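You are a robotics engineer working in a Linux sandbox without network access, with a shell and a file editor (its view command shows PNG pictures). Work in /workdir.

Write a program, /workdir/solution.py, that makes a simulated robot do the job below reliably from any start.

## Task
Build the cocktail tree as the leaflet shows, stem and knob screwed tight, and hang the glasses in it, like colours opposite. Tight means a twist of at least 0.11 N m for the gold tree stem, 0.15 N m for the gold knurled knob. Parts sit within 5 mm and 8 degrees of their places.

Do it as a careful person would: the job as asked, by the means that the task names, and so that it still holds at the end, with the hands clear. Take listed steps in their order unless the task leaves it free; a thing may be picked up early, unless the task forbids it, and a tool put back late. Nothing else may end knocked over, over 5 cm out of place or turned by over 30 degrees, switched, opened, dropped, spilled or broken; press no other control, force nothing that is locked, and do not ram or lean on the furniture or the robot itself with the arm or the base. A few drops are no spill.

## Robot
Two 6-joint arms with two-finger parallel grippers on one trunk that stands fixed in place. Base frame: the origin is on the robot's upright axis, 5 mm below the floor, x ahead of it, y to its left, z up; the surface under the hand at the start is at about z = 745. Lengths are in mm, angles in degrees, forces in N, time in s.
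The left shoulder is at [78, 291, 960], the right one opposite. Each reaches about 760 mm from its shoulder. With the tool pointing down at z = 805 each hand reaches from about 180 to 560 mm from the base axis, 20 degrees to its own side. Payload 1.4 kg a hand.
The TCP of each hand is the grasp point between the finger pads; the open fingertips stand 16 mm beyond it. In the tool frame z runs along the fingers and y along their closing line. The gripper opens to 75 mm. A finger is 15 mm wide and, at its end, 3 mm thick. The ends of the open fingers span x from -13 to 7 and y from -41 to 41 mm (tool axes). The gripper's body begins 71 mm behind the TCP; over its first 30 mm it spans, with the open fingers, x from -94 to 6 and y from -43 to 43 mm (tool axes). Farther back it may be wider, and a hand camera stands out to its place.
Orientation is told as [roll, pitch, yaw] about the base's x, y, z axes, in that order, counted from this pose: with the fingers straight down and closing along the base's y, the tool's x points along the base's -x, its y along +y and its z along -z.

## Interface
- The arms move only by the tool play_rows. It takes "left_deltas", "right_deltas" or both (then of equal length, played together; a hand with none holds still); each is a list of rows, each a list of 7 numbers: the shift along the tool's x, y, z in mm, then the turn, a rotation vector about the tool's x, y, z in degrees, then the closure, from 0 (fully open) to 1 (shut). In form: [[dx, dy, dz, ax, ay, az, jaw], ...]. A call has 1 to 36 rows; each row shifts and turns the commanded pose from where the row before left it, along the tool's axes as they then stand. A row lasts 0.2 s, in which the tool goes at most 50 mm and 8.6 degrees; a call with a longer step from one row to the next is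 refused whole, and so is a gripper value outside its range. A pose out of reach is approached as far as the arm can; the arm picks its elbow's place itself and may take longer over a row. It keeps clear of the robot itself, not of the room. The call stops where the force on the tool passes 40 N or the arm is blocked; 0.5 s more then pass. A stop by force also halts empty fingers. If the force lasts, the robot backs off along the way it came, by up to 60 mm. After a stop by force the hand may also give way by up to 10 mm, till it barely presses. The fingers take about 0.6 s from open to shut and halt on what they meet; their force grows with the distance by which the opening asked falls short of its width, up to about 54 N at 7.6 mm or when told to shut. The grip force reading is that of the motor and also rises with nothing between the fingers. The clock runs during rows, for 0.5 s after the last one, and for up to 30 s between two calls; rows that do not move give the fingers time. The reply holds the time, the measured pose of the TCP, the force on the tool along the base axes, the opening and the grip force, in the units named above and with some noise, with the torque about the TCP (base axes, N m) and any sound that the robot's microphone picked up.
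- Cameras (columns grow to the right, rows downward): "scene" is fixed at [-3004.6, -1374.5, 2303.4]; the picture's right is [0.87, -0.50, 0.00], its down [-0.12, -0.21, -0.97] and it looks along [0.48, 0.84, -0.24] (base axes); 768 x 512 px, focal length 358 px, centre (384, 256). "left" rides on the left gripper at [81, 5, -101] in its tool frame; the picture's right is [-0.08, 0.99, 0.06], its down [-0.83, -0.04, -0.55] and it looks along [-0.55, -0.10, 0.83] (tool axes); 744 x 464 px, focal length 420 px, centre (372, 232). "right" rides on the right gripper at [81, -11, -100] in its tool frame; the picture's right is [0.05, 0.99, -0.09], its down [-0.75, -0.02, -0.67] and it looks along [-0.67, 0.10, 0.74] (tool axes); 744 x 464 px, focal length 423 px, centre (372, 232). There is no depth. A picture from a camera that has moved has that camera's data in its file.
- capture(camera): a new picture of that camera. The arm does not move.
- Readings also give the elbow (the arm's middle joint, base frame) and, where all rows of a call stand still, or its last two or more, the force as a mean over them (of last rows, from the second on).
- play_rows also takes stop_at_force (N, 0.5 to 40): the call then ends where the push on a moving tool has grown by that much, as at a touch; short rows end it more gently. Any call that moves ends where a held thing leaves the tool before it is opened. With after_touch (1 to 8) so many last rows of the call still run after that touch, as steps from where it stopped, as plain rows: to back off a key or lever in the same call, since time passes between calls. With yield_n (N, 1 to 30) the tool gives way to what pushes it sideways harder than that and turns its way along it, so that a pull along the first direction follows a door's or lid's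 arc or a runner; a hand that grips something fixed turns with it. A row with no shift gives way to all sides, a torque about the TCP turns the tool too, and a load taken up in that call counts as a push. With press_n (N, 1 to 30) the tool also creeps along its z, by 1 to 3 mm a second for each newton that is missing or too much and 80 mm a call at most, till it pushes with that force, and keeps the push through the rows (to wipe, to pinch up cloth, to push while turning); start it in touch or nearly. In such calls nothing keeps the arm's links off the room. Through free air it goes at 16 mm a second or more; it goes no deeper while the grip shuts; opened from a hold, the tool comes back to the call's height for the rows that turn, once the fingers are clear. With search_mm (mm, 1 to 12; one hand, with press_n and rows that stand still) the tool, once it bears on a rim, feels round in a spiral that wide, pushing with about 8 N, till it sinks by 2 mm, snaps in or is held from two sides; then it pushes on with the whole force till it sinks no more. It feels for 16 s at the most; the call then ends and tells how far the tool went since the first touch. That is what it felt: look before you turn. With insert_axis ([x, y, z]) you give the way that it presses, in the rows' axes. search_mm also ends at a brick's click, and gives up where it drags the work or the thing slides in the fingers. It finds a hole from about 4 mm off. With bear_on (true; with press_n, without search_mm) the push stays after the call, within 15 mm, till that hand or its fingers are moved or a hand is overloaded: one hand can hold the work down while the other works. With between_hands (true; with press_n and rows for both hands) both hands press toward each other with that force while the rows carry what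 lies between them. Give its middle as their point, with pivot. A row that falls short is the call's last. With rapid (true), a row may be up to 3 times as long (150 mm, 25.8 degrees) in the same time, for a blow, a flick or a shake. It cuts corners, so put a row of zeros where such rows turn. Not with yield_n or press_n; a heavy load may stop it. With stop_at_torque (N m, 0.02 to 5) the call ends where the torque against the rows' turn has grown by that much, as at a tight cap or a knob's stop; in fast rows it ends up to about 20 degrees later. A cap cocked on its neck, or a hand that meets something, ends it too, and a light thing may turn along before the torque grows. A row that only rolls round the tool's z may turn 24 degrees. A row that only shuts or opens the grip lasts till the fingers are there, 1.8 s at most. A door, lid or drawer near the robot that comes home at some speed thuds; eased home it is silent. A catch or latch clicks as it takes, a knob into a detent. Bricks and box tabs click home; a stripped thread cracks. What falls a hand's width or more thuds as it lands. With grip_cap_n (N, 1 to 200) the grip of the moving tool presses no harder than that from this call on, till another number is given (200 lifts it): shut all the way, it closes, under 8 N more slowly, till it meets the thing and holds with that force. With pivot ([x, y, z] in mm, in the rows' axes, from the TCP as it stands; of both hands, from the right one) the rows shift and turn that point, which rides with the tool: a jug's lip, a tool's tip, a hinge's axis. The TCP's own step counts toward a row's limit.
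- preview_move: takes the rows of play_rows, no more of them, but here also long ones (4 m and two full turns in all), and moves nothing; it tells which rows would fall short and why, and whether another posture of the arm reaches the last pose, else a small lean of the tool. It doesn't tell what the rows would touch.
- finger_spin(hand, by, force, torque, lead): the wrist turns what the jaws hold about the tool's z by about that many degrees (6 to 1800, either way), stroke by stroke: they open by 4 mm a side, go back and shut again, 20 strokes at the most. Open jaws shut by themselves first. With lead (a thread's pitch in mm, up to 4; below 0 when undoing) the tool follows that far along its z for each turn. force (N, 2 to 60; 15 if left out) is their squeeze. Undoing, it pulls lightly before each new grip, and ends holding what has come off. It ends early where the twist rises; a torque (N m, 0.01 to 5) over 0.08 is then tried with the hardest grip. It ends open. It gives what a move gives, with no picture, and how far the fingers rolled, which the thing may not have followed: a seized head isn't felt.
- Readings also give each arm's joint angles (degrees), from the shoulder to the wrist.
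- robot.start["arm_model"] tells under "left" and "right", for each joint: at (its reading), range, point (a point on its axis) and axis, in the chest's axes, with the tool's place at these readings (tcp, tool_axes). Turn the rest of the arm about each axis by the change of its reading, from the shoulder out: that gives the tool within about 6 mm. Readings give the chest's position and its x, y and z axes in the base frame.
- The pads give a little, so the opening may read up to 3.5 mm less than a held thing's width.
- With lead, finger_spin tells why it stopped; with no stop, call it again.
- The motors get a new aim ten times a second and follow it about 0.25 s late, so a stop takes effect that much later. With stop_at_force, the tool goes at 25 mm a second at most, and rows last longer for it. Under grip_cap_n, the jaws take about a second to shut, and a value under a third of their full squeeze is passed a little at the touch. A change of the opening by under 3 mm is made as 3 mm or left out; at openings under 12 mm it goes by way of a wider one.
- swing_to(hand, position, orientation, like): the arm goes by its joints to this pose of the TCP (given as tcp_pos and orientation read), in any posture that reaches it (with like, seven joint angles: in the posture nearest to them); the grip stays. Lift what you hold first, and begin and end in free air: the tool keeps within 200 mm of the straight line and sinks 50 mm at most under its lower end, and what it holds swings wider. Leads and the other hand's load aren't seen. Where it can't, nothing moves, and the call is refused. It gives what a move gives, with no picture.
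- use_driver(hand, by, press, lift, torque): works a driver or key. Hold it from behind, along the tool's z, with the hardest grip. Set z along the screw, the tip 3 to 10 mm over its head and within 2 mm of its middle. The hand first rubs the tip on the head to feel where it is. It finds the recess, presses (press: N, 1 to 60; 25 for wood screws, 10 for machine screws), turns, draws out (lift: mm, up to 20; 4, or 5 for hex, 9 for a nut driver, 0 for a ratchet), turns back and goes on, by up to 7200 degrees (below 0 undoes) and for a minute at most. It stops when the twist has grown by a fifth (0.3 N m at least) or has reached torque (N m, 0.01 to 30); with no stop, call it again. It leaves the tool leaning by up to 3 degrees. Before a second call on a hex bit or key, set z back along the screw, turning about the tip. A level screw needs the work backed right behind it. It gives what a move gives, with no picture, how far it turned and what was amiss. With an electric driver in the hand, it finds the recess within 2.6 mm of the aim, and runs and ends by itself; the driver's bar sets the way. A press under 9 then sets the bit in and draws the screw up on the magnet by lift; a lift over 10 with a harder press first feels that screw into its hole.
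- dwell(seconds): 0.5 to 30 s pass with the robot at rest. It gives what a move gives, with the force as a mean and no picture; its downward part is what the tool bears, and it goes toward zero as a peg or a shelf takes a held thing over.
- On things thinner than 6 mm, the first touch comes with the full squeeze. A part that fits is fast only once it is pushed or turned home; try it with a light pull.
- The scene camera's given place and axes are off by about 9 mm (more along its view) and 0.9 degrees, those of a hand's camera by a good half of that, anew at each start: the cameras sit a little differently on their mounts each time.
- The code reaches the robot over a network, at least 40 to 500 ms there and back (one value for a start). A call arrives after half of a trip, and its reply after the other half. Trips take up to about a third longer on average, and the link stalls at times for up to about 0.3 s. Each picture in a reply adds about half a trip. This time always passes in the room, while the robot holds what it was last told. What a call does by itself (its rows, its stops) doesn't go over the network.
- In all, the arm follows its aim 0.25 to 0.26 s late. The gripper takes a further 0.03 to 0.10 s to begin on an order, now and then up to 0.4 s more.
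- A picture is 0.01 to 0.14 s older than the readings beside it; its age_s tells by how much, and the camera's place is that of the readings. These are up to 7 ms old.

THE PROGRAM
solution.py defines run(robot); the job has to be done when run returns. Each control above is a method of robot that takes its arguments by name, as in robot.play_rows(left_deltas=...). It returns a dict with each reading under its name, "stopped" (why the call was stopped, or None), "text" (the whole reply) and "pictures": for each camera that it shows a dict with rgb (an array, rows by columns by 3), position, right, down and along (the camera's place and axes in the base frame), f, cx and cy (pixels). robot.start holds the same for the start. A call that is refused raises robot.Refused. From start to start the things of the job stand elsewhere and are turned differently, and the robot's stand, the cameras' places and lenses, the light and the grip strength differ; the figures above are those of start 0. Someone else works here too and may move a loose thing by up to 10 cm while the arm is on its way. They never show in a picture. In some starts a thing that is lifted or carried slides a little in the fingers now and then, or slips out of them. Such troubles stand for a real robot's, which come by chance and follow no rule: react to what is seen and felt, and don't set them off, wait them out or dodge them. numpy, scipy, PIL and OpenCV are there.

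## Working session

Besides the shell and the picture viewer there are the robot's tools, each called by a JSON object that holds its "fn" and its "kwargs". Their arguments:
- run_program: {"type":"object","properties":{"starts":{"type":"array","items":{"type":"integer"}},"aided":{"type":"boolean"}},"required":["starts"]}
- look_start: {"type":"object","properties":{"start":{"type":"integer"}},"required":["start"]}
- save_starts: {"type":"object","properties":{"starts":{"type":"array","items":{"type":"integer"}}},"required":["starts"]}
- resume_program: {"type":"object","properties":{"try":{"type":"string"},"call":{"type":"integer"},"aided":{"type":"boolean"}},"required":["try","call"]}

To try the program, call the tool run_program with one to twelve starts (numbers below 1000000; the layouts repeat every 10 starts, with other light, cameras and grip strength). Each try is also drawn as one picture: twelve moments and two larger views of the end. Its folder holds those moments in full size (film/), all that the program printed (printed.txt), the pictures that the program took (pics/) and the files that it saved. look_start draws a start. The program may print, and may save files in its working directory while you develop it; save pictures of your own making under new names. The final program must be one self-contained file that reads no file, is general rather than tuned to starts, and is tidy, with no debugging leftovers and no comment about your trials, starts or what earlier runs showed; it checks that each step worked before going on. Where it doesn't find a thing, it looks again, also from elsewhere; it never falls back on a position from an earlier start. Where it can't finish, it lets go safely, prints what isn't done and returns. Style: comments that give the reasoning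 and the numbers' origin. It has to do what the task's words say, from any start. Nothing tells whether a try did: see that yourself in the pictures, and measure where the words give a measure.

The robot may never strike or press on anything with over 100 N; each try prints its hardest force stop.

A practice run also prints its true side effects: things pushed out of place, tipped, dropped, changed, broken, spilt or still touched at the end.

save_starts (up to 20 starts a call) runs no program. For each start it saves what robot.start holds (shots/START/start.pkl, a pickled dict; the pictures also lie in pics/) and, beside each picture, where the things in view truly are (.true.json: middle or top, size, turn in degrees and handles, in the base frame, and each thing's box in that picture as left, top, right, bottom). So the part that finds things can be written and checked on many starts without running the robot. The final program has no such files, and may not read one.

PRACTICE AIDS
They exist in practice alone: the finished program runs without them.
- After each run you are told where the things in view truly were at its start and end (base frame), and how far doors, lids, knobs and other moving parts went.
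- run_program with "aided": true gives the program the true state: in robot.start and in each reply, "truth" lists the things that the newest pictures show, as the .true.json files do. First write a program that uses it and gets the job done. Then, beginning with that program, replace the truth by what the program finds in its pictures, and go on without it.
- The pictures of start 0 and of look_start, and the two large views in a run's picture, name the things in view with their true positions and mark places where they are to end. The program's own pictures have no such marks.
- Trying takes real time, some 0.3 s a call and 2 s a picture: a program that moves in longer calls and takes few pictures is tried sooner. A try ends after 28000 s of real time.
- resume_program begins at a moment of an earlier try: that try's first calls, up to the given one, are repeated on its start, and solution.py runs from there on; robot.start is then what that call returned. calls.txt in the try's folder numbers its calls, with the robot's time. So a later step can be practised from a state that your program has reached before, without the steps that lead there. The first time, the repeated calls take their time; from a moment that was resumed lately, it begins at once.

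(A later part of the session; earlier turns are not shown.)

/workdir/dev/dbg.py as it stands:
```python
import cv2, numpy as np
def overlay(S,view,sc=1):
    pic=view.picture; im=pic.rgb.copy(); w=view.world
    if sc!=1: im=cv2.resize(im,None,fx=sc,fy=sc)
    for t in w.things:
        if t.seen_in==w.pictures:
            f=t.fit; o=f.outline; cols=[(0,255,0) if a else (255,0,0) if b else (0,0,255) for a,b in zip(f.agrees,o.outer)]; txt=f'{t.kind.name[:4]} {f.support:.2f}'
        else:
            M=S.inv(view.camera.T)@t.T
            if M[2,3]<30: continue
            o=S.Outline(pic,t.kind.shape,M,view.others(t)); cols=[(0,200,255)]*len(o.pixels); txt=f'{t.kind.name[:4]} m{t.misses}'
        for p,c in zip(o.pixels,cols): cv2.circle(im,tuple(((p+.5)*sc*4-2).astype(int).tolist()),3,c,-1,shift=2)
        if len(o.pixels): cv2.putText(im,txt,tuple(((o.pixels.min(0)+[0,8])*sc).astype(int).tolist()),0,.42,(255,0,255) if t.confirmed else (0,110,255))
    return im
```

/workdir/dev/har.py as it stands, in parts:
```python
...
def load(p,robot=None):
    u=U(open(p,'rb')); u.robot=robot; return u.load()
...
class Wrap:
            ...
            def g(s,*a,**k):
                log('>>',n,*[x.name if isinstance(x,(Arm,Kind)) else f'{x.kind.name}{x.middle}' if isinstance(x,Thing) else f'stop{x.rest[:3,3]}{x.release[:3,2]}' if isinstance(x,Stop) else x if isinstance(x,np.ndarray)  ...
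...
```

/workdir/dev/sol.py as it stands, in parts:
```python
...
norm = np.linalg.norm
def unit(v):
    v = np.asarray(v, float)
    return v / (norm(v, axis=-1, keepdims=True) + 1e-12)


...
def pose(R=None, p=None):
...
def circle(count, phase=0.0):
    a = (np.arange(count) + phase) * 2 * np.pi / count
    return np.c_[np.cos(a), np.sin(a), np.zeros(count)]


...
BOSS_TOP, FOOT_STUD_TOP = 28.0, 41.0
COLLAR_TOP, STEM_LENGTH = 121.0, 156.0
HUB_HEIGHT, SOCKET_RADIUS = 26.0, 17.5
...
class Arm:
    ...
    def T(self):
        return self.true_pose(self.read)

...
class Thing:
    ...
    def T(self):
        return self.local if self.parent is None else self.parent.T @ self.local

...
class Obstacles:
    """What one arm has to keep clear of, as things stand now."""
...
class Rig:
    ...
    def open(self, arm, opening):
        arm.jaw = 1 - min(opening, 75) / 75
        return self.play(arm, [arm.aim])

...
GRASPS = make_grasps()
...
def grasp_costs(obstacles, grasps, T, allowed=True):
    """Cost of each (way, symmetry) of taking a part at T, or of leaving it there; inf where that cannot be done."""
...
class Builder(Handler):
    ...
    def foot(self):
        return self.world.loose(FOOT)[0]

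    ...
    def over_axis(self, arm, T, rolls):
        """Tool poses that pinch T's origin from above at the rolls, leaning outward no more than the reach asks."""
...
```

View /tmp/m.png

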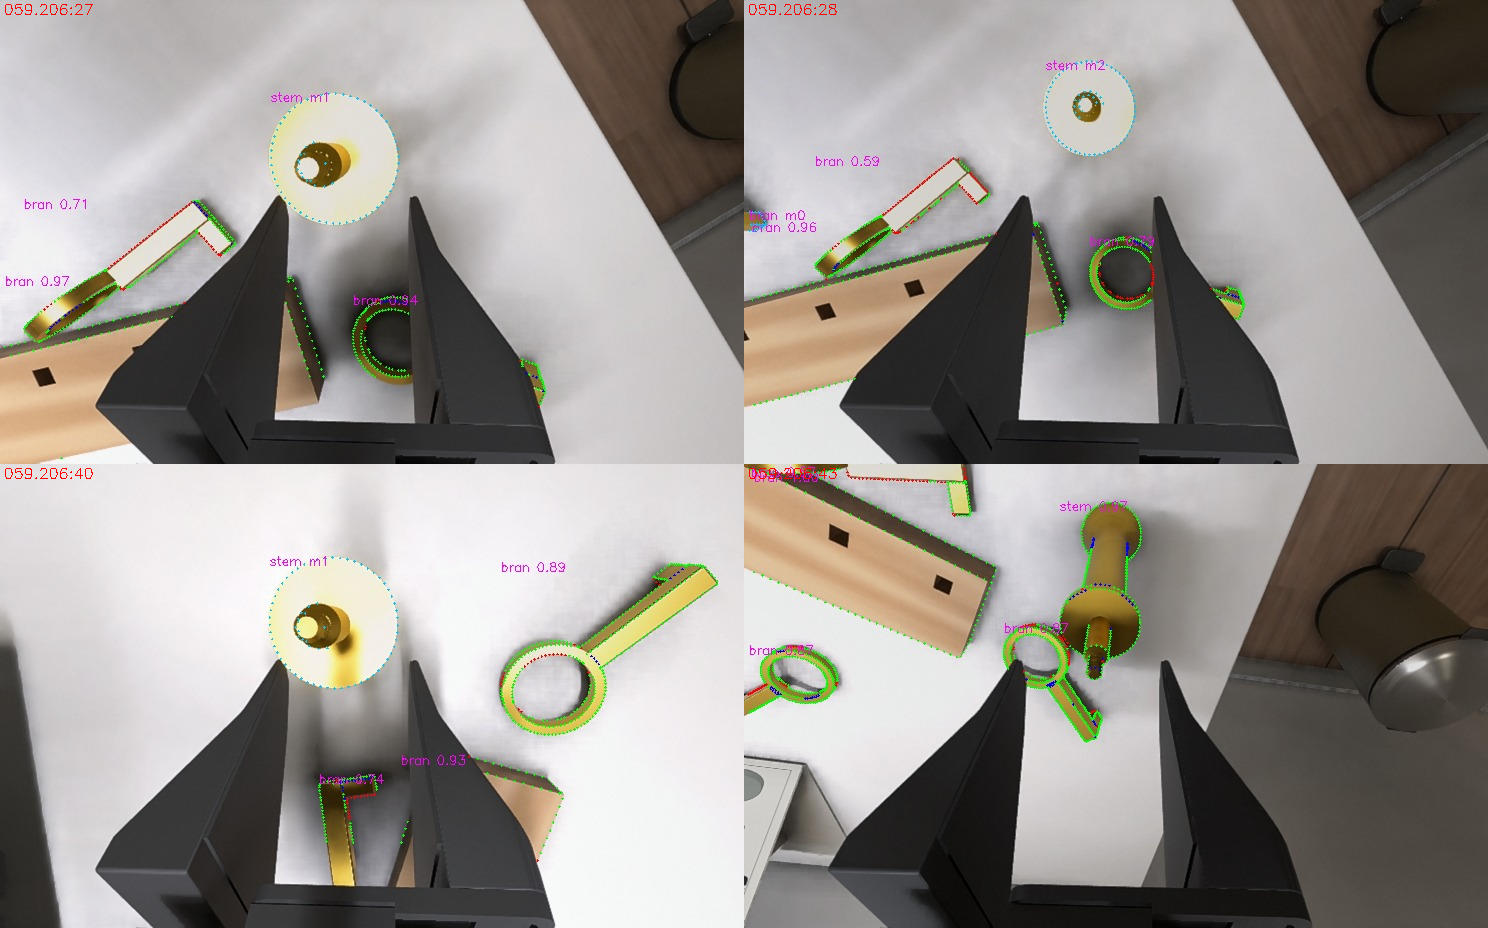

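```bash
cd /workdir/dev; python3 ms.py 059.206:27 059.206:28 059.206:30 059.206:33 059.206:40 059.206:41; sed -n 1,110p ../src/d_vision.py; grep -n "def convincing" -A22 ../src/f_world.py
```

```text
059.206:27
 white [ 1. -1.]
  no stem 0.35 22 0.42 [0.24, 0.24, array([227. , 225. , 196.5])]
  no stem 0.38 23 0.42 [0.24, 0.24, array([227., 224., 196.])]
  no branch 0.4 40 0.66 [0.65, 0.65, array([126.5,  96.5,  40.5])]
  no branch 0.51 47 0.66 [0.55, 0.55, array([129.,  97.,  54.])]
  no branch 0.46 48 0.66 [0.6, 0.61, array([128.5,  97.5,  52.5])]
  no branch 0.53 50 0.66 [0.52, 0.52, array([129. , 100. ,  63.5])]
  no branch 0.28 23 0.66 [0.51, 0.52, array([128.,  95.,  73.])]
  no branch 0.41 46 0.66 [0.42, 0.44, array([186.5, 165.5, 124. ])]
  no branch 0.36 51 0.66 [0.47, 0.47, array([168. , 151.5, 123. ])]
  no knob 0.46 37 0.66 [0.79, 0.79, array([226., 223., 147.])]
  no knob 0.36 40 0.66 [0.54, 0.54, array([221., 201., 139.])]
  no knob 0.38 42 0.66 [0.54, 0.54, array([212., 196., 136.])]
059.206:28
 white [ 1. -1.]
  no stem 0.0 0 0.42 [0.0, 0.0, array([211.5, 208. , 201. ])]
  no stem 0.14 9 0.55 [0.16, 0.16, array([183.5, 179.5, 179.5])]
  no branch 0.66 98 0.66 [0.84, 0.84, array([121.,  99.,  45.])]
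059.206:30
 white [ 1. -1.]
  no stem 0.32 19 0.42 [0.27, 0.27, array([239., 235., 226.])]
  no stem 0.35 20 0.42 [0.28, 0.28, array([239., 235., 226.])]
  no branch 0.18 16 0.66 [0.49, 0.49, array([208., 204., 173.])]
  no branch 0.11 8 0.66 [0.5, 0.5, array([238. , 226. , 170.5])]
  no branch 0.08 8 0.66 [0.46, 0.46, array([174., 140.,  74.])]
  no branch 0.09 7 0.66 [0.43, 0.46, array([238.5, 233.5, 167.5])]
  no branch 0.13 12 0.66 [0.43, 0.44, array([221., 217., 158.])]
  no branch 0.1 9 0.66 [0.44, 0.45, array([228. , 214.5, 133.5])]
  no branch 0.17 16 0.66 [0.46, 0.46, array([213., 202., 179.])]
  no branch 0.16 22 0.66 [0.49, 0.5, array([216.5, 214. , 167. ])]
  no knob 0.48 53 0.66 [0.87, 0.87, array([205. , 165. ,  59.5])]
  no knob 0.4 46 0.66 [0.84, 0.84, array([238., 234., 154.])]
  no knob 0.28 32 0.66 [0.69, 0.69, array([239., 236., 162.])]
059.206:33
 white [ 1. -1.]
  no stem 0.32 18 0.42 [0.27, 0.27, array([231. , 228.5, 211.5])]
  no stem 0.32 18 0.42 [0.26, 0.26, array([231., 228., 212.])]
  no branch 0.22 19 0.66 [0.47, 0.47, array([232. , 228. , 172.5])]
  no branch 0.1 9 0.66 [0.36, 0.36, array([232., 229., 170.])]
  no branch 0.1 13 0.66 [0.38, 0.38, array([202.5, 179.5, 132.5])]
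  no branch 0.19 14 0.66 [0.54, 0.54, array([195.5, 153.5, 126.5])]
  no branch 0.15 18 0.66 [0.34, 0.34, array([173. , 169.5, 142. ])]
  no branch 0.2 16 0.66 [0.45, 0.45, array([231., 227., 189.])]
  no knob 0.59 65 0.66 [0.9, 0.9, array([207.5, 162. ,  68.5])]
  no knob 0.52 58 0.66 [0.91, 0.91, array([207., 162.,  51.])]
  no knob 0.32 36 0.66 [0.73, 0.73, array([232., 229., 154.])]
  no branch 0.22 20 0.66 [0.47, 0.47, array([231., 228., 171.])]
  no branch 0.15 13 0.66 [0.43, 0.43, array([231. , 227.5, 176.5])]
  no branch 0.13 17 0.66 [0.28, 0.28, array([231., 227., 166.])]
  no branch 0.19 14 0.66 [0.51, 0.51, array([199., 161., 140.])]
  no branch 0.17 19 0.66 [0.36, 0.36, array([195., 193., 144.])]
  no branch 0.14 17 0.66 [0.37, 0.37, array([194., 160., 117.])]
  no branch 0.13 16 0.66 [0.44, 0.44, array([171., 169., 153.])]
  no branch 0.21 16 0.66 [0.49, 0.49, array([206., 200., 179.])]
  no knob 0.59 65 0.66 [0.9, 0.9, array([207.5, 162. ,  68. ])]
  no knob 0.52 58 0.66 [0.91, 0.91, array([207., 161.,  51.])]
  no knob 0.3 34 0.66 [0.73, 0.73, array([232., 229., 154.])]
059.206:40
 white [ 1. -1.]
  no stem 0.29 17 0.42 [0.2, 0.2, array([244., 240., 216.])]
  no stem 0.29 17 0.42 [0.2, 0.2, array([244., 240., 216.])]
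  no branch 0.12 14 0.66 [0.4, 0.4, array([231., 227., 211.])]
  no branch 0.24 33 0.66 [0.54, 0.54, array([182., 164., 127.])]
  no branch 0.13 14 0.66 [0.49, 0.49, array([204., 179., 132.])]
  no branch 0.12 9 0.66 [0.61, 0.61, array([175. , 151.5,  95.5])]
  no branch 0.11 14 0.66 [0.44, 0.44, array([177.5, 171. , 152.5])]
  no branch 0.15 13 0.66 [0.49, 0.49, array([211., 170., 124.])]
  no branch 0.1 10 0.66 [0.46, 0.46, array([147., 140., 105.])]
  no branch 0.25 39 0.66 [0.55, 0.55, array([137. , 131. , 111.5])]
  no knob 0.44 47 0.66 [0.84, 0.84, array([239.5, 208. ,  90. ])]
  no knob 0.33 36 0.66 [0.68, 0.68, array([243. , 232.5, 126.5])]
  no knob 0.2 21 0.66 [0.68, 0.68, array([244., 238., 143.])]
059.206:41
 white [ 1. -1.]
  no stem 0.22 16 0.42 [0.19, 0.19, array([228. , 225. , 211.5])]
  no stem 0.3 20 0.55 [0.3, 0.3, array([227., 223., 208.])]
  no branch 0.39 49 0.66 [0.81, 0.81, array([143., 129.,  63.])]
  no branch 0.48 70 0.66 [0.56, 0.56, array([161. , 141.5,  94. ])]
  no branch 0.43 60 0.66 [0.73, 0.73, array([176., 153.,  64.])]
  no branch 0.46 61 0.66 [0.98, 0.99, array([158., 130.,  59.])]
  no branch 0.37 47 0.66 [0.69, 0.7, array([122.5, 111.5,  64.5])]
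  no branch 0.56 69 0.66 [0.82, 0.82, array([129., 117.,  64.])]
  no knob 0.51 41 0.66 [0.73, 0.73, array([228., 213., 114.])]
  no knob 0.4 45 0.66 [0.54, 0.54, array([226. , 211. , 148.5])]
  no knob 0.34 37 0.66 [0.53, 0.53, array([219., 200., 134.])]
# ======================================================================================================
# Pictures
# ======================================================================================================

# Each material's hue angle in the plane of (log R/G, log G/B) after white balance on the table: centre,
# half width, and the chroma from which it counts. Measured in hand-camera pictures under varied light.
HUES = {GOLD: (87, 25, 0.25), WALNUT: (32, 26, 0.10), MARBLE: (158, 42, 0.06), BEECH: (55, 20, 0.16),
        PINK: (-20, 23, 0.085), PURPLE: (-70, 26, 0.085)}


def ramp(value, middle, width):
    return np.clip((value - middle) / width + 0.5, 0, 1)


def sample(image, at):
    """Bilinear samples of an image at an array of pixel positions."""
    at = at.astype(np.float32)
    return cv2.remap(image, at[..., 0], at[..., 1], cv2.INTER_LINEAR, borderMode=cv2.BORDER_REPLICATE)


class Picture:
    """A hand camera's picture, with a 0..1 map for each material. Poses here are in the camera's frame."""

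    def __init__(self, data, whites, gamma=1):
        self.rgb, self.f = data["rgb"], data["f"]
        self.centre = np.array([data["cx"], data["cy"]]) - 0.5
        self.size = np.array(self.rgb.shape[1::-1])
        smooth = cv2.GaussianBlur(255 * (self.rgb.astype(np.float32) / 255) ** gamma, (0, 0), 0.9)
        red, green, blue = cv2.split(smooth)
        a, b = np.log((red + 6) / (green + 6)), np.log((green + 6) / (blue + 6))  # 6: tames the grain of dark pixels
        self.bright = cv2.max(red, cv2.max(green, blue))
        neutral = (self.bright < 246) & (green > 90) & (abs(a) < 0.22) & (abs(b) < 0.22)
        # The table is white, so most neutral pixels tell the camera's colour cast; `whites` keeps its history.
        if gamma == 1 and neutral.mean() > 0.25 or not whites:
            whites.append([np.median(c[neutral][::7]) if neutral.any() else 0.0 for c in (a, b)])
        white = gamma * np.median(whites, axis=0)
        self.chroma, hue = cv2.cartToPolar(a - float(white[0]), b - float(white[1]), angleInDegrees=True)
        self.chroma -= float(norm(white)) * ramp(self.bright, 246, 8)  # clipped pixels have lost the cast
        self.maps = {}
        for colour, (middle, half, least) in HUES.items():
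            off = abs(abs(hue - (middle + 180) % 360) - 180)
            self.maps[colour] = ramp(half - off, 0, 8) * ramp(self.chroma, least, least)
        self.maps[BEECH] *= ramp(-self.chroma, -0.58, 0.1)  # it can be as yellow as gold, but is paler
        # A flat gold face that mirrors a lamp is whiter than the table, which is what any wide white patch shows.
        dimmest = cv2.min(red, cv2.min(green, blue))
        table = max(np.percentile(dimmest[::6, ::6], 92), cv2.erode(dimmest[::6, ::6], np.ones((8, 8))).max() - 8)
        glare = ramp(dimmest, max(212.0, float(table) + 22), 10)
        self.maps[GOLD] = np.maximum(self.maps[GOLD], cv2.dilate(glare, np.ones((3, 3), np.uint8)))
        self.maps[BLACK] = ramp(-self.bright, -115, 130) * ramp(-self.chroma, -0.3, 0.2)
        # Glossy walnut and marble can look plain dark grey, gold that mirrors a dark room looks brown, and glare
        # cannot be told from an overexposed table.
        plain = 1 - np.max([self.maps[colour] for colour in HUES if colour != BEECH], axis=0)
        shade = 1 - self.bright / float(np.percentile(self.bright[::6, ::6], 90))
        grey = plain * ramp(shade, 0.5, 0.2)
        brown = ramp(shade, 0.4, 0.2) * ramp(20 - abs(hue - 67), 0, 8) * ramp(self.chroma, 0.38, 0.15)
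        self.may_be = dict(self.maps)
        for colour, alike in ((WALNUT, grey), (MARBLE, grey), (GOLD, np.maximum(brown, ramp(dimmest, 244, 12)))):
            self.may_be[colour] = np.maximum(self.maps[colour], 0.7 * alike)
        # Shadows change brightness but not colour, so colour differences weigh more in locating an edge.
        self.tones = cv2.merge([(red + green + blue) / 3, 2 * (red - green), 2 * (green - blue)])

    def project(self, points):
        return points[..., :2] / np.maximum(points[..., 2:], 1.0) * self.f + self.centre

    def rays(self, pixels):
        xy = (np.asarray(pixels, float) - self.centre) / self.f
        return np.concatenate([xy, np.ones(xy.shape[:-1] + (1,))], axis=-1)

    def inside(self, pixels, margin=0):
        return ((pixels >= margin) & (pixels <= self.size - 1 - margin)).all(-1)

    def paint(self, bodies, grow=0):
        """Mask of the pixels that the (shape, pose) bodies cover."""
        mask = np.zeros(self.rgb.shape[:2], np.uint8)
        for shape, M in bodies:
            for corners in shape.corners:
                points = apply(M, corners)
                if points[:, 2].min() > 4:
                    hull = cv2.convexHull((self.project(points) * 8).astype(np.int32))
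                    cv2.fillConvexPoly(mask, hull, 1, shift=3)
        return cv2.dilate(mask, np.ones((2 * grow + 1,) * 2, np.uint8)) if grow else mask


class Outline:
    """The edges of a shape at pose M that a picture should show, given the other (shape, pose) bodies."""

    def __init__(self, picture, shape, M, others=()):
        back = inv(M)
        local, tangent, outward, colour, contour = shape.edges(back[:3, 3])
        points = apply(M, local)
        pixels = picture.project(points)
        across = np.cross(points, tangent @ M[:3, :3].T)  # normal of the plane through eye and edge
        length = norm(across, axis=1) / norm(points, axis=1)
        normal = unit(across[:, :2]) * np.sign((across * (outward @ M[:3, :3].T)).sum(1))[:, None]
        beside = picture.rays(pixels + 3 * normal) * points[:, 2:]
        keep = picture.inside(pixels, 4) & (points[:, 2] > 20) & (length > 0.25)
        outer = contour & np.isinf(shape.entry(back[:3, 3], apply(back, beside)))
        outer |= contour & (colour != shape.colours[0]) & (norm(local[:, :2], axis=1) > 10)  # gold boss on marble
        self.whole = max(1, (outer & (length > 0.25)).sum())
        for other, N in others:
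            if keep.any() and overlap_in_view(shape, M, other, N):
                there, index = inv(N), np.flatnonzero(keep)
                share = other.entry(there[:3, 3], apply(there, np.vstack([points[index], beside[index]])))
                share = share.reshape(2, -1)
                # An edge is lost behind another body, and also in front of one of the same material.
                keep[index] = (share.min(0) > 1) & ~(np.isfinite(share[1]) & (colour[index] == other.colours[0]))
        self.local, self.pixels, self.normal = local[keep], pixels[keep], normal[keep]
        self.colour, self.outer = colour[keep], outer[keep]

    def search(self, picture, reach):
256:    def convincing(self, kind, fit, least):
257-        """Whether enough of a fitted outline is there, and filled with the right material."""
258-        if fit.support < least or fit.count < 14:
259-            return False
260-        outline = fit.outline
261-        pixels = (outline.pixels - 2.5 * outline.normal)[outline.outer & (outline.colour == kind.colour)]
262-        return len(pixels) < 10 or all(sample(maps[kind.colour], pixels[None]).mean() > share
263-                                       for maps, share in ((self.picture.maps, 0.15), (self.picture.may_be, 0.33)))
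264-
265-    def track(self, thing, may_have_moved):
266-        """Looks for a known thing where it should be. True: found. False: missing. None: out of sight."""
267-        world, picture, kind = self.world, self.picture, thing.kind
268-        M, J = world.relative(self.camera, thing)
269-        middle, radius = apply(M, kind.shape.middle), kind.shape.radius
270-        if middle[2] < 30 or norm(middle) > 900 or not picture.inside(
271-                picture.project(middle), -picture.f * radius / middle[2]):
272-            return None
273-        thing.tried_from.append(self.camera.T[:3, 3])
274-        others = self.others(thing)
275-        if thing.parent is not world.table and kind is STEM:
276-            others += [(GOLD_GROUND, inv(self.camera.T) @ foot.T) for foot in world.loose(FOOT)]
277-        outline = Outline(picture, kind.shape, M, others)
278-        showing = outline.outer.sum() / outline.whole
```

```bash
cd /workdir/dev; cat > pq.py <<'E'
"""pq.py RUN x y z r n...: pictures with a level circle drawn"""
import sys,glob,json,cv2,numpy as np,os
run=sys.argv[1]; p=np.array(list(map(float,sys.argv[2:5]))); r=float(sys.argv[5]); ims=[]
for n in sys.argv[6:]:
    f=glob.glob(f'/workdir/runs/{run}/pics/{int(n):03d}_[lr]*.png')[0]; d=json.load(open(f[:-4]+'.json')); im=cv2.imread(f)
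    for a in np.arange(0,6.28,.1):
        v=p+[r*np.cos(a),r*np.sin(a),0]-d['position']; c=np.array([v@d['right'],v@d['down'],v@d['along']])
        if c[2]>20: cv2.circle(im,tuple(int(x) for x in c[:2]/c[2]*d['f']+[d['cx'],d['cy']]),3,(0,0,255),-1)
    im=cv2.resize(im,None,fx=.4,fy=.4,interpolation=cv2.INTER_AREA); cv2.putText(im,n,(2,14),0,.5,(0,0,255),1); ims.append(im)
while len(ims)%4: ims.append(ims[0]*0)
cv2.imwrite('/tmp/m.png',np.vstack([np.hstack(ims[i:i+4]) for i in range(0,len(ims),4)]))
E
python3 pq.py 058_start206 491 -47 763 90 49 72 106 124 152 158 163 176
```

```text
(no output)
```

View /tmp/m.png

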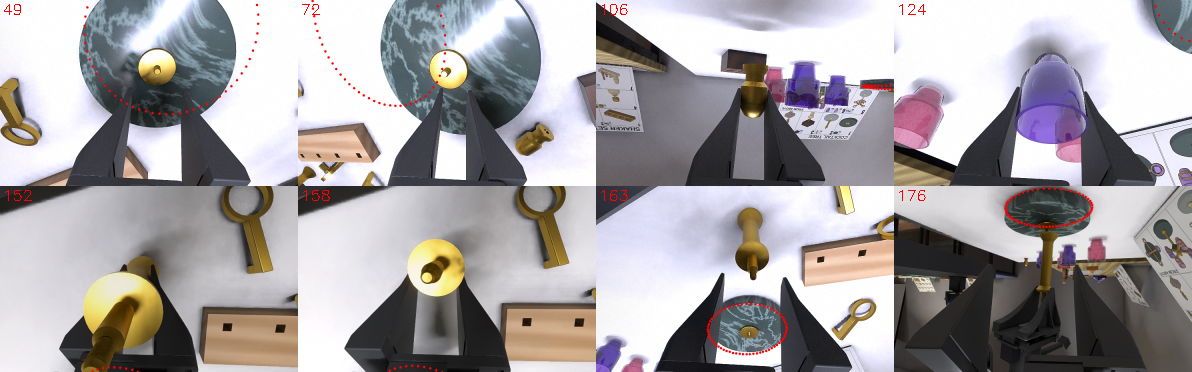

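```bash
cd /workdir/dev; W=230 bash lg.sh 059_start206 40 60 | grep -v PIC | sed 's/\] r [0-9]* \[.*\] [01]\.[0-9]* *\({.*}\)* *->/ /' | cut -c1-130; sed -n 274,302p ../src/j_build.py; sed -n 278,345p ../src/f_world.py
```

```text
[40 80  [486.5 -22. 807.4] [-0.5 9.6 134.6] F [-0.3 0.1 -0.3] t -0.03 w 22.0 0.1 
[41 81  [486.7 -22.4 803.8] [-0.8 9.6 134.4] F [5.3 5.5 -1.] t -0.06 w 22.0 0.0 
[42 82  [487.3 -21.5 808.1] [-1.2 9.6 134.2] F [1.8 1.1 -1.9] t 0.03 w 22.0 0.2 
[43 83  [493.3 -22.1 798.2] [-2.3 9.7 133.7] F [-0.3 0.4 1.5] t -0.03 w 22.0 0.0 
[44 84  [491. -26.2 788.] [-1.3 9.6 133.8] F [-1. -1.3 0.5] t 0.02 w 22.0 0.1 
[45 85  [489.9 -25.3 787.] [-1.1 9.6 134.1] F [-1.5 -0.6 1.4] t 0.0 w 22.0 0.2 
[46 86  [489.7 -25.1 787.5] [-1. 9.6 134.2] F [-2.2 -1.6 0.2] t -0.02 w 22.0 0.1 
[47 88  [490.5 -25.8 787.3] [-0.9 9.5 134.2] F [-1.7 0.7 1.1] t 0.03 w 7.1 37.7 
[48 89  [490.5 -25.8 787.3] [-0.9 9.5 134.2] F [-1.1 0.1 0.6] t -0.06 w 7.1 37.9 
[49 91  [488.9 -28.4 787.7] [-5.2 9.9 134.9] F [6. 6.4 -0.3] t -0.09 w 7.6 40.2 
[50 92  [488.2 -29.9 787.8] [-9.9 9.4 135.3] F [8.9 7.7 -0.7] t -0.05 w 8.3 44.1 
[51 94  [476.7 -39.2 788.5] [-11.6 9.4 136.4] F [8.1 8.3 0.5] t 0.05 w 8.3 44.6 
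[52 95  [464.5 -50.8 788.8] [-12.9 9.1 136.9] F [6.8 8.2 -1.8] t 0.05 w 8.4 45.5 
[53 97  [451.9 -64.5 789.4] [-14.1 8.4 137.2] F [6.3 10.3 -2.3] t 0.04 w 8.4 45.4 
[54 98  [441.1 -78.7 789.7] [-15.4 8.3 137.6] F [6.1 8.9 -0.4] t 0.1 w 8.3 43.8 
[55 100  [431.3 -92.6 790.1] [-16.7 8.1 137.7] F [6.3 9.5 0.2] t 0.11 w 8.1 43.4 
[56 101  [423. -107. 790.1] [-18.2 8. 138.1] F [5.8 11.4 1.9] t 0.08 w 8.0 42.6 
[57 103  [413.6 -121.9 788.6] [-19.5 8.2 138.2] F [5.1 11.7 2.4] t 0.06 w 7.8 41.3 
[58 106  [417.7 -116.4 792.4] [-21.2 8.2 138.5] F [-0.4 0.9 1.6] t -0.03 w 7.8 41.4 
[59 107  [415.3 -119.2 790.4] [-20.7 8.1 138.4] F [-1.5 -1.1 -0.5] t 0.04 w 21.8 0.2 
[60 108  [401.1 -127.6 822.7] [-19.7 7.8 138.5] F [0.6 0.7 -1.1] t 0.07 w 21.8 0.1 
                break
            step[:3] *= 0.8 if norm(step[:3]) < 3 else 1
            self.move(arm, nudged(load, step) @ inv(arm.held.local), 6)
            if norm(arm.lag - lag) > HELD_UP:
                return False
        return True

    def insert(self, arm, slot, tool, entry, seated, within):
        """Lowers the load onto its seat. It meets its pin or hole `entry` above that, and can sink to `seated`."""
        thing, (parent, _) = arm.held, self.seat(slot)
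        self.go(arm, self.hover(arm, tool, up=entry + 16))  # a load may have slid down by 10 mm on the way
        marks = apply(thing.T, thing.kind.skin[thing.kind.skin[:, 2] < 30])
        marks = np.vstack([marks, apply(self.place_of(slot), circle(len(marks)) * 20)])
        expected, clear, eyes = self.place_of(slot), arm.aim, []

        def line_up(aside):
            for _ in range(3):
                self.check_hold(arm, watcher)
                lost = parent.misses > (0 if self.foot.misses else 1)
                if lost or norm((self.place_of(slot) - expected)[:3, 3]) > 20:
                    raise Trouble("the tree is not where it was")
                T = shifted(self.place_of(slot), aside + Z * (entry + 3.5))
                far = norm((T - thing.T)[:2, 3]) > 2 + 2 * within
                if thing.misses > 1 or not self.steer(arm, T, 2 * within if far else within):
                    return False
                if not far:
                    break
            return True

        showing = outline.outer.sum() / outline.whole
        if outline.outer.sum() < 20 or showing < 0.15:
            return None
        known = J @ world.P @ J.T
        at_middle = step_map(np.eye(3), middle - M[:3, 3])
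        sideways = np.cross(unit(middle), np.eye(3)) @ at_middle[:3]
        blur = np.sqrt(np.trace(sideways @ known @ sideways.T)) * picture.f / middle[2]  # in pixels
        from_middle = np.linalg.inv(at_middle)
        loose = 4 * known + from_middle @ spread(1, 1.5) @ from_middle.T
        begins = [M, self.slide(kind, M, others, 3 * blur)] if blur > 5 else [M]
        fits = [Fit(picture, kind.shape, M, loose, others, (10, 6, 4, 3, 2), begin) for begin in begins]
        fit = unmoved = max(fits, key=lambda f: f.count * f.support)
        moves = self.moves(thing) if may_have_moved else []
        if moves:  # a thing that has slid along itself still fits its old outline in part
            loose = loose + sum(J[:, thing.slots] @ move @ J[:, thing.slots].T for move, _ in moves)
            begins = [M, self.slide(kind, M, others, 3 * blur + 25 * picture.f / middle[2])]
            if thing.parent in world.arms and fit.support < 0.7:
                begins += [M @ inv(thing.local) @ slip @ thing.local for slip in SLIPS]
            fits = [Fit(picture, kind.shape, M, loose, others, (20, 12, 8, 5, 3, 2), begin) for begin in begins]
            fit = max([unmoved, *fits], key=lambda f: f.count * f.support * (1.3 if f is unmoved else 1))
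        found = self.convincing(kind, fit, 0.42 if fit is unmoved and blur <= 5 else 0.55)
        found &= fit.share > (0.25 if blur > 5 else 0.08)
        if found and not world.absorb(self.camera, thing, kind.shape, fit, 30):
            if not may_have_moved:
                return False
            found = thing.confirmed and fit.support > 0.55 and any(
                fit.share > share and self.follow(thing, fit, move) for move, share in moves)
        if not found:
            return False if showing > 0.45 and norm(middle) < 650 or thing.parent is not world.table else None
        self.sighted(thing, fit)
        return True

    def moves(self, thing):
        """The ways in which a thing can have moved: (covariance, share of its outline that has to bear it out)."""
        if thing.parent in self.world.arms:  # to overrule the holder's much nearer camera takes a fuller view
            overrule = thing.parent is not self.arm and thing.seen_in == self.world.pictures - 1
            return [(about_pads(thing.local, (8, 0, 8), (0, 15, 0)), max(0.35, thing.share) if overrule else 0.2)]
        if thing.parent is self.world.table:
            return [(spread((15, 15, 0), (0, 0, 15)), 0.25)] + [(spread(8, 10), 0.65)] * (thing.kind in PARTS)
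        return [(spread(0, (0, 0, 15)) if thing.seated else spread(8, 10), 0.25)]

    def follow(self, thing, fit, move):
        """Takes in the fit if that move explains it."""
        world = self.world
        world.loosen(thing, move)
        if not world.absorb(self.camera, thing, thing.kind.shape, fit, 30):
            world.loosen(thing, -move)
            return False
        if thing.parent is world.table and move[2, 2]:
            world.settle(thing)
        return True

    def sighted(self, thing, fit):
        thing.seen_from.append(self.camera.T[:3, 3])
        thing.seen_in, thing.misses, thing.fit, thing.share = self.world.pictures, 0, fit, fit.share

    def evidence(self, colour, hidden):
        """+1 where the material shows, -1 where it does not, 0 where nothing can be said."""
        evidence = 2 * self.picture.maps[colour] - 1
        if colour == GOLD:  # gold can glare white
            evidence[(self.picture.bright > 250) & (evidence < -0.4)] = -0.4
        return evidence * (1 - hidden)

    def match(self, kind, stack, evidence, around, reach):
        """Slides the silhouette of each pose in a stack over the evidence; returns the scores and shifted poses."""
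        picture = self.picture
        middles = stack[:, :3, :3] @ kind.shape.middle + stack[:, :3, 3]
        cell = max(1.0, kind.cell * picture.f / middles[0, 2])
```

```bash
cd /workdir/dev; cat > mv.py <<'E'
"""when were things moved by the other person: big jumps in dev logs"""
import re,glob,numpy as np
for f in sorted(glob.glob('/workdir/runs/0[3-5]*/dev.txt')):
    n=0; last=''; o=[]
    for l in open(f):
        if '>> verify' in l: n+=1
        if '>>' in l: last=' '.join(l.split('>>')[1].split('[')[0].split())
        if 'PIC' in l:
            for m in re.finditer(r'(?:^|; |\d )(\w+)\[([^\]]*)\] s',l):
                v=np.array(m[2].split(),float)
                if len(v)==6 and np.hypot(*v[:2])>45 and not last.startswith(('push','put_down','lay')): o.append(f"{m[1]} {np.hypot(*v[:2]):.0f} @{l.split()[0][1:]} n{n} ({last})")
    if o: print(f.split('/')[3].replace('_start','.'),'; '.join(o)[:200])
E
python3 mv.py
```

```text
031.38 pink 106 @345 n0 (pick right pink glass); hub 49 @716 n0 (pick right branch)
034.17 bran 81 @645 n3 (pick left branch)
034.48 pink 57 @148 n0 (pick right pink glass)
036.105 foot 78 @24 n0 (draw_foot)
036.108 bran 49 @20 n0 (look_anew branch); bran 79 @90 n0 (draw_foot)
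036.12 bran 55 @74 n0 (draw_foot)
036.17 stem 99 @207 n0 (look_anew stem)
037.103 foot 83 @86 n0 (draw_foot)
037.28 bran 86 @34 n0 (pick left branch)
038.111 bran 99 @825 n7 (pick left branch)
039.101 bran 98 @612 n5 (pick right branch); bran 97 @618 n5 (pick right branch); bran 49 @668 n6 (pick right branch)
039.111 bran 153 @36 n0 (look_anew branch)
039.116 foot 55 @24 n0 (pick left stem)
041.107 purp 117 @277 n0 (look_anew pink glass)
041.109 foot 53 @43 n0 (draw_foot)
041.113 knob 80 @226 n2 (pick right knob)
045.117 pink 46 @408 n2 (pick right knob)
045.125 hub 99 @196 n1 (pick right hub)
045.126 hub 53 @166 n1 (pick left hub)
046.127 hub 58 @366 n1 (pick left hub)
046.172 stem 51 @41 n0 (pick left stem)
051.138 bran 209 @328 n0 (pick right branch)
056.145 bran 77 @71 n0 (look_anew branch)
```

```bash
cd /workdir/dev; grep -n "class Obstacles" -A42 ../src/g_motion.py; grep -n "def shove" -A10 ../src/f_world.py; grep -n "def relax" -A16 ../src/*.py | cut -d- -f3-; grep -n "def see" -A32 ../src/f_world.py;  grep -n "def forget" -A14 ../src/f_world.py
```

```text
57:class Obstacles:
58-    """What one arm has to keep clear of, as things stand now."""
59-
60-    def __init__(self, world, arm, leave_out=(), other_arm=True, slack=0.0):
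61-        self.arm, self.height, self.fence, self.unlucky = arm, world.height - slack, world.fence, world.unlucky
62-        self.bodies = [(t.kind.shape, t.T, -slack) for t in world.things if t not in leave_out and t is not arm.held]
63-        self.bodies += [(PLATE, pose(p=-Z * lower), 18) for lower in (0, 70)]  # a hand under it would be trapped
64-        if other_arm:
65-            self.bodies += [(*body, 30) for a in world.arms if a is not arm for body in a.bodies()]
66-
67-    def gaps(self, centres, radii):
68-        """For each row of sphere centres, the gap (up to 30) to each obstacle."""
69-        radii = np.broadcast_to(radii, centres.shape[:2])
70-        gaps = np.full((len(centres), len(self.bodies) + 2), 30.0)
71-        gaps[:, -1] = (centres[..., 2] - self.height - radii).min(1)
72-        if len(self.fence):  # the leaflet leans back from somewhere behind the parts
73-            beyond = (centres[..., :2] @ self.fence[:, :2].T + self.fence[:, 2]).max(-1)
74-            gaps[:, -2] = ((centres[..., 2] - self.height) / 2 - beyond - radii).min(1)
75-        low, high = centres.min((0, 1)), centres.max((0, 1))
76-        for k, (shape, T, pad) in enumerate(self.bodies):
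77-            middle, bound = apply(T, shape.middle), shape.radius + pad + 30
78-            if norm(middle - np.clip(middle, low, high)) < bound + 50:
79-                near = ((centres - middle) ** 2).sum(-1) < (bound + radii) ** 2
80-                if near.any():
81-                    gap = np.full(near.shape, 30.0)
82-                    gap[near] = shape.distance(apply(inv(T), centres[near])) - radii[near] - pad
83-                    gaps[:, k] = gap.min(1)
84-        return np.minimum(gaps, 30)
85-
86-    def of_spheres(self, centres, radii):
87-        return self.gaps(centres, radii).min(1)
88-
89-    def stigma(self, tools):
90-        """A cost for tool poses near those that have failed before, so that something else is tried."""
91-        return sum(4 * (norm((tools - tool)[:, :3] * [60, 60, 60, 1], axis=(1, 2)) < 30) for tool in self.unlucky)
92-
93-    def of_hand(self, tools, spheres):
94-        return self.of_spheres(carried(tools, spheres[:, :3]), spheres[:, 3])
95-
96-    def of_links(self, posture):
97-        return self.of_spheres(*link_spheres(posture))
98-
99-    def of_postures(self, joints, opening=None):
86:    def shove(self, thing, by, doubt):
87-        thing.local = shifted(thing.local, by)
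88-        self.loosen(thing, spread((doubt, doubt, 0), 0))
89-
90-    def forget(self, thing):
91-        self.P = np.delete(np.delete(self.P, thing.slots, 0), thing.slots, 1)
92-        self.things.remove(thing)
93-        self.nodes.remove(thing)
94-        for node in self.nodes:
95-            node.slots = node.slots - 6 * (node.slots > thing.slots[0])
96-
../src/g_motion.py:261:    def relax(self, arm):
        """Takes the aim back to where the tool is, so that the hand does not spring away when it lets go."""
        self.glide(arm, arm.read)

    def open(self, arm, opening):
        arm.jaw = 1 - min(opening, 75) / 75
        return self.play(arm, [arm.aim])

    def shut(self, arm, force):
        arm.jaw = 1.0
        return self.play(arm, [arm.aim] * 2, grip_cap_n=force)


190:    def see(self, arm, data):
191-        self.pictures += 1
192-        arm.read = camera_pose(data) @ inv(arm.told_mount)  # the same reading, with more digits
193-        # What the error model leaves over (about 0.5 mm and 0.15 degrees) is remembered only for nearby postures.
194-        q = arm.joints(arm.read)
195-        memory, wobble = np.exp(-0.05 - norm(q - arm.pictured_at) / 50), arm.slots[-6:]
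196-        arm.wobble, arm.pictured_at = arm.wobble * memory, q
197-        self.P[wobble] *= memory
198-        self.P[:, wobble] *= memory
199-        self.P[np.ix_(wobble, wobble)] += (1 - memory ** 2) * spread(0.6, 0.15)
200-        view = View(self, arm, Picture(data, arm.whites))
201-        # The black fingers show as 30 to 80. A camera that shows them pale loses the glasses and the table's edge.
202-        arm.dazzled = bool(np.median(view.picture.bright[view.picture.paint(view.bodies([])[:1]) > 0]) > 110)
203-        if arm.dazzled:  # a steeper tone curve brings back some of the colour
204-            view.picture = Picture(data, arm.whites, gamma=3)
205-        view.fit_fingers()
206-        order = sorted(self.things, key=lambda t: (t is not arm.held, not t.confirmed, KINDS.index(t.kind)))
207-        # A thing that does not fit at first gets a second chance once the others have pinned the camera down.
208-        for thing in [t for t in order if view.track(t, t is arm.held) is False]:
209-            if thing is arm.held or view.track(thing, True) is False:
210-                thing.misses += not arm.dazzled
211-        if not arm.dazzled:
212-            view.map_table()
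213-        for thing in order:
214-            if thing.kind is BRANCH and thing.parent is self.table and thing.seen_in == self.pictures:
215-                view.challenge(thing)
216-        view.discover()
217-        for thing in list(self.things):
218-            if thing.parent is self.table and thing.kind is not FOOT and self.is_phantom(thing):
219-                self.forget(thing)
220-        return view
221-
222-    def is_phantom(self, thing):
90:    def forget(self, thing):
91-        self.P = np.delete(np.delete(self.P, thing.slots, 0), thing.slots, 1)
92-        self.things.remove(thing)
93-        self.nodes.remove(thing)
94-        for node in self.nodes:
95-            node.slots = node.slots - 6 * (node.slots > thing.slots[0])
96-
97-    def update(self, H, miss, noise, gate=np.inf):
98-        """Kalman update for `miss + H @ step = 0`. A miss counts less near the gate, and beyond it not at all."""
99-        S = H @ self.P @ H.T + noise
100-        surprise = miss @ np.linalg.solve(S, miss) / gate
101-        if surprise > 1:
102-            return False
103-        S = S + noise * max(0, 3 * surprise - 1)
104-        gain = np.linalg.solve(S, H @ self.P).T
```

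```bash
cd /workdir/dev; sed -n 222,255p ../src/f_world.py; sed -n 385,515p ../src/f_world.py; sed -n 115,150p ../src/f_world.py
```

```text
    def is_phantom(self, thing):
        """Whether a thing has been missed too often, or would have to lie inside the foot or the rest."""
        points = apply(thing.T, thing.kind.skin)
        return thing.misses > (2 if thing.confirmed else 0) or any(
            (other.kind.shape.distance(apply(inv(other.T), points)) < -1).mean() > 0.35
            for other in self.loose(FOOT, REST) if other is not thing and other.seen_in == self.pictures)


class View:
    """The work on one picture."""

    def __init__(self, world, arm, picture):
        self.world, self.arm, self.picture, self.camera = world, arm, picture, arm.camera
        self.hand = hand_shape(round(arm.opening, 1))
        self.robot = [(PLATE, np.eye(4))] + [b for a in world.arms if a is not arm for b in a.bodies()]

    def bodies(self, things):
        back = inv(self.camera.T)
        return [(self.hand, inv(self.camera.local))] + [(shape, back @ T) for shape, T in self.robot + [
            (t.kind.shape, t.T) for t in things]]

    def others(self, thing=None):
        things, table = self.world.things, self.world.table
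        return self.bodies([t for t in things if t is not thing and not (t.misses and t.parent is table)])

    def fit_fingers(self):
        """The fingers in the picture tell where the camera really sits on the hand."""
        if self.arm.held is None and len(self.camera.seen_from) < 8:
            M, J = self.world.relative(self.camera, self.arm)
            reaches = (5, 3, 2) if self.camera.seen_from else (45, 25, 12, 6, 3, 2)
            fit = Fit(self.picture, self.hand, M, J @ self.world.P @ J.T + spread(0.5, 0.1), reaches=reaches)
            if fit.support > 0.6 and self.world.absorb(self.camera, self.arm, self.hand, fit, 40):
                self.camera.seen_from.append(self.camera.T[:3, 3])

        C = self.camera.T
        ray = C[:3, :3] @ self.picture.rays(pixel)
        return C[:3, 3] + ray * (self.world.height + height - C[2, 3]) / min(ray[2], -1e-3)

    def discover(self):
        """Tries to explain each patch of a part's material that no known thing accounts for."""
        picture = self.picture
        for colour in (MARBLE, BEECH, PINK, PURPLE, WALNUT, GOLD):
            kinds, tried = [k for k in KINDS if k.colour == colour], np.zeros(picture.bright.shape, np.uint8)
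            if not set(kinds) & set(self.world.lacking()):
                continue
            least = {MARBLE: 5000, BEECH: 4000, GOLD: 300}.get(colour, 1100)  # mm2: about a third of a silhouette
            hidden = None
            for _ in range(10):
                if hidden is None:
                    others = self.others()
                    hidden = self.explained(colour, others)
                free = (picture.maps[colour] > 0.5).astype(np.uint8) & ~hidden & ~tried
                free = cv2.morphologyEx(cv2.medianBlur(free, 3), cv2.MORPH_CLOSE, np.ones((5, 5), np.uint8))
                _, labels, stats, centres = cv2.connectedComponentsWithStats(free)
                patches = []
                for label in np.flatnonzero(stats[1:, cv2.CC_STAT_AREA] > 80) + 1:
                    at = self.on_plane(centres[label], 15)
                    depth = apply(inv(self.camera.T), at)[2]
                    area = stats[label, cv2.CC_STAT_AREA] * (depth / picture.f) ** 2
                    boss = any(t.kind is FOOT and norm((t.T[:3, 3] - self.on_plane(centres[label], BOSS_TOP))[:2]) < 15
                               for t in self.world.things) and colour == GOLD
                    if least < area < 35 * least and depth < 850 and not boss and self.surrounded(labels == label) \
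                            and self.world.table_margin(at[None], wary=False)[0] > 0:
                        patches.append((area, label))
                if not patches:
                    break
                label = max(patches)[1]
                corner, size = stats[label, :2], stats[label, 2:4]
                kind, fit = self.identify(kinds, corner + size / 2, size.max() / 2, stats[label, cv2.CC_STAT_AREA],
                                          self.evidence(colour, hidden), others)
                if fit and self.add(kind, fit):
                    hidden = None
                else:
                    tried |= labels == label

    def surrounded(self, patch):
        """Whether a patch has table top beside it, unlike the floor or the things on other furniture."""
        picture = self.picture
        patch = patch[::2, ::2].astype(np.uint8)
        around = cv2.dilate(patch, np.ones((15, 15), np.uint8)) > patch
        table = (picture.chroma < 0.1) & (picture.bright > 85) | (picture.maps[MARBLE] > 0.5)
        return table[::2, ::2][around].mean() > 0.15

    def explained(self, colour, bodies):
        """The pixels in which no further thing of that material could show."""
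        picture = self.picture
        taken = picture.paint([b for b in bodies if b[0].colours[0] in (BLACK, colour) or b[0].radius < 85], 3)
        if colour == WALNUT:  # beech has the same hue but is brighter
            light = picture.bright > 0.72 * np.percentile(picture.bright[::8, ::8], 90)
            taken |= picture.paint([b for b in bodies if b[0] is REST.shape], 3) & light
        return taken

    def challenge(self, thing):
        """A branch's ring fits whichever way its bar points, so a poor fit has to stand against other poses."""
        old = thing.fit
        if old.support < 0.88 and old.share > 0.6 * old.support:
            others, around = self.others(thing), self.picture.project(apply(old.M, RING_MIDDLE))
            evidence = self.evidence(GOLD, self.explained(GOLD, others))
            _, fit = self.identify([BRANCH], around, 45 * self.picture.f / old.M[2, 3], 300, evidence, others)
            if fit and self.merit(fit) > 1.2 * self.merit(old) and norm(step_between(old.M, fit.M)[3:]) > 12:
                if abs(apply(self.camera.T @ fit.M, BRANCH.skin)[:, 2].min() - self.world.height) < 12:
                    self.put(thing, fit)

    def identify(self, kinds, around, reach, area, evidence, others):
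        """Tries every resting pose of the kinds on a patch; returns the kind and fit that explain it best."""
        back = inv(self.camera.T)
        best = (0, None, None)
        for kind in kinds:
            # A part that is not found in any of these may lean on something, and so lie any way at all.
            odd = Rotation.random(80, self.world.pictures).as_matrix() if kind in self.world.elusive else []
            stack, unsure = [], kind is BRANCH or kind in self.world.elusive
            for R, height in kind.rests + [(R, -(kind.shape.points @ R[2]).min()) for R in odd]:
                upright = R[2, 2] > 0.99
                period = 1 if upright and kind.shape.is_round else kind.period if upright else 360
                for yaw in range(0, period, 12 if kind.shape.radius > 50 else 18):
                    turned = rot(yaw * Z) @ R
                    middle = turned @ kind.shape.middle
                    stack.append(back @ pose(turned, self.on_plane(around, height + middle[2]) - middle))
            reach = max(reach, 0.6 * kind.shape.radius * self.picture.f / stack[0][2, 3])
            scores, moved = self.match(kind, np.array(stack), evidence, around, reach)
            for index in np.argsort(-scores)[:8 if unsure else 3]:
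                if scores[index] < 0.12 * min(area, 3000):
                    break
                M = moved[index]
                about = step_map(back, M[:3, 3] - apply(M, kind.shape.middle))
                tilt = 12 if unsure else 4
                loose = about @ spread(12, (tilt, tilt, 15)) @ about.T
                fit = Fit(self.picture, kind.shape, M, loose, others, (14, 9, 6, 4, 3, 2))
                if self.convincing(kind, fit, 0.55 if kind in GLASSES else 0.66) and fit.share > 0.38:
                    best = max(best, (self.merit(fit) * kind.shape.spacing, kind, fit), key=lambda entry: entry[0])
        return best[1:]

    def merit(self, fit):
        """From above a branch looks much the same on its back. That is rare, and without a prop it then lies level."""
        up = (self.camera.T @ fit.M)[2]
        return fit.count * fit.support ** 2 * (1 if up[2] > -0.5 else 0.85 if abs(up[0]) < 0.13 else 0.55)

    def add(self, kind, fit):
        """Enters a newly found thing; it replaces one of its kind that has gone missing."""
        world = self.world
        local = inv(world.table.T) @ self.camera.T @ fit.M
        for other in world.things:
            alike = other.kind.colour == kind.colour or (other.kind, kind) == (REST, HUB)  # its end grain is dark
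            if alike and other.seen_in == world.pictures and other.kind.shape.radius >= kind.shape.radius:
                if (other.kind.shape.distance(apply(inv(other.fit.M) @ fit.M, kind.bulk)) < 1).mean() > 0.3:
                    return False  # it is a piece of that other thing
        same = [t for t in world.things if t.kind is kind]
        gone = [t for t in same if t.seen_in < world.pictures and (kind is FOOT or t.misses and t in world.loose())]
        thing = min(gone, key=lambda t: norm(t.local[:3, 3] - local[:3, 3]), default=None)
        if thing is None or thing.confirmed and norm(thing.local[:3, 3] - local[:3, 3]) > 160:
            if kind is FOOT and same:
                return False
            thing = world.enter(Thing(kind, world.table, local), np.zeros((6, 6)))
            world.things.append(thing)
        self.put(thing, fit)
        return True

    def put(self, thing, fit):
        world = self.world
        world.attach(thing, world.table, inv(world.table.T) @ self.camera.T @ fit.M, spread(40, 20))
        world.absorb(self.camera, thing, thing.kind.shape, fit)
        world.settle(thing)
        self.sighted(thing, fit)



    def absorb(self, camera, node, shape, fit, gate=np.inf):
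        M, J = self.relative(camera, node)
        step = step_between(fit.M, M)
        if shape.is_round:  # a turn about its own axis does not show
            step[3:] = rotvec(swing(fit.M[:3, 2], M[:3, 2]))
            J[3:] -= np.outer(M[:3, 2], M[:3, 2] @ J[3:])
        strength, axes = np.linalg.eigh(fit.information)
        root, axes = np.sqrt(strength[strength > 1e-4]), axes[:, strength > 1e-4].T
        A = axes * root[:, None]
        # Outlines are only so exact, least of all those of the refracting glasses and of the knob that mirrors the hub.
        vague = shape.colours[0] in (PINK, PURPLE) or shape is KNOB.shape and node.seated
        inexact = (3.0 if vague else 1.0) ** 2 * spread(0.12, 0.2)
        inexact[:3, :3] += np.outer(M[:3, 3], M[:3, 3]) * inexact[0, 0] / 30 ** 2
        return self.update(A @ J, A @ step - axes @ fit.gradient / root, np.eye(len(A)) + A @ inexact @ A.T, gate)

    def settle(self, thing):
        """Tells the filter that a loose thing lies flat on the table, if it seems to."""
        for R, height in thing.kind.rests[:1 if thing.kind is BRANCH else None]:
            up = thing.local[:3, :3] @ R[2]
            if thing.kind.shape.is_round and abs(R[2, 2]) < 0.5:
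                axis = thing.local[:3, 2]
                rows, miss = [np.r_[0, 0, 0, unit(np.cross(axis, Z))]], [(axis[2] - R[2, 2]) / DEG]
            else:
                rows, miss = [*np.eye(6)[3:5]], [*rotvec(swing(Z, up))[:2]]
            H = np.zeros((len(rows) + 1, len(self.P)))
            H[:, thing.slots] = [np.eye(6)[2], *rows]
            if self.update(H, np.r_[thing.local[2, 3] - height, miss], np.diag([0.3] + [0.2] * len(rows)) ** 2, 14):
                return True
        return False

    def pin(self, thing, position, play):
        """Tells the filter that a thing's seat holds it upright at that position, within some play (mm and degrees)."""
        H = np.zeros((5, len(self.P)))
        H[:, thing.slots[:5]] = np.eye(5)
        miss = np.r_[thing.local[:3, 3] - position, rotvec(swing(Z, thing.local[:3, 2]))[:2]]
```

```bash
cd /workdir/dev; cat > t5.py <<'E'
from har import *
import glob
for d in sorted(glob.glob('/workdir/runs/0[45]*/ck'))[::2]:
    cks=sorted(glob.glob(d+'/*.pkl'),key=lambda f:int(f.split('/')[-1][:-4]))
    try: H=load(cks[-1])
    except Exception as e: continue
    if H.screwer is None or not H.tree: continue
    w=H.world; arm=H.screwer; f=H.foot.T[:3,3]; out=unit((f-arm.base)*[1,1,0]); g=GRASPS[KNOB]; o=Obstacles(w,arm,w.things,other_arm=False); o.fence=[]; o.unlucky=[]
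    a=b=0
    for r in range(400,520,4):
        p=arm.base*[1,1,0]+out*r+Z*(f[2]+BOSS_TOP+COLLAR_TOP+HUB_HEIGHT)
        if np.isfinite(grasp_costs(o,g,pose(p=p),g.role=='spin').min()): a=r
        try: H.over_axis(arm,pose(p=p+Z*34),range(-90,91,15)); b=r
        except Trouble: pass
    print(d.split('/')[3],'foot',round(norm((f-arm.base)[:2])),'h',round(w.height),'limits',a,b)
E
python3 t5.py
```

```text
040_start100 foot 406 h 737 limits 484 496
040_start104 foot 396 h 733 limits 480 492
041_start112 foot 418 h 742 limits 460 488
045_start115 foot 400 h 741 limits 456 476
045_start125 foot 392 h 732 limits 480 496
046_start127 foot 404 h 749 limits 448 484
046_start169 foot 397 h 735 limits 460 488
049_start162 foot 389 h 746 limits 472 484
051_start136 foot 405 h 744 limits 472 492
053_start107 foot 399 h 735 limits 472 492
053_start165 foot 391 h 736 limits 484 500
054_start202 foot 391 h 747 limits 472 484
056_start168 foot 428 h 746 limits 472 488
057_start12 foot 431 h 747 limits 476 492
```

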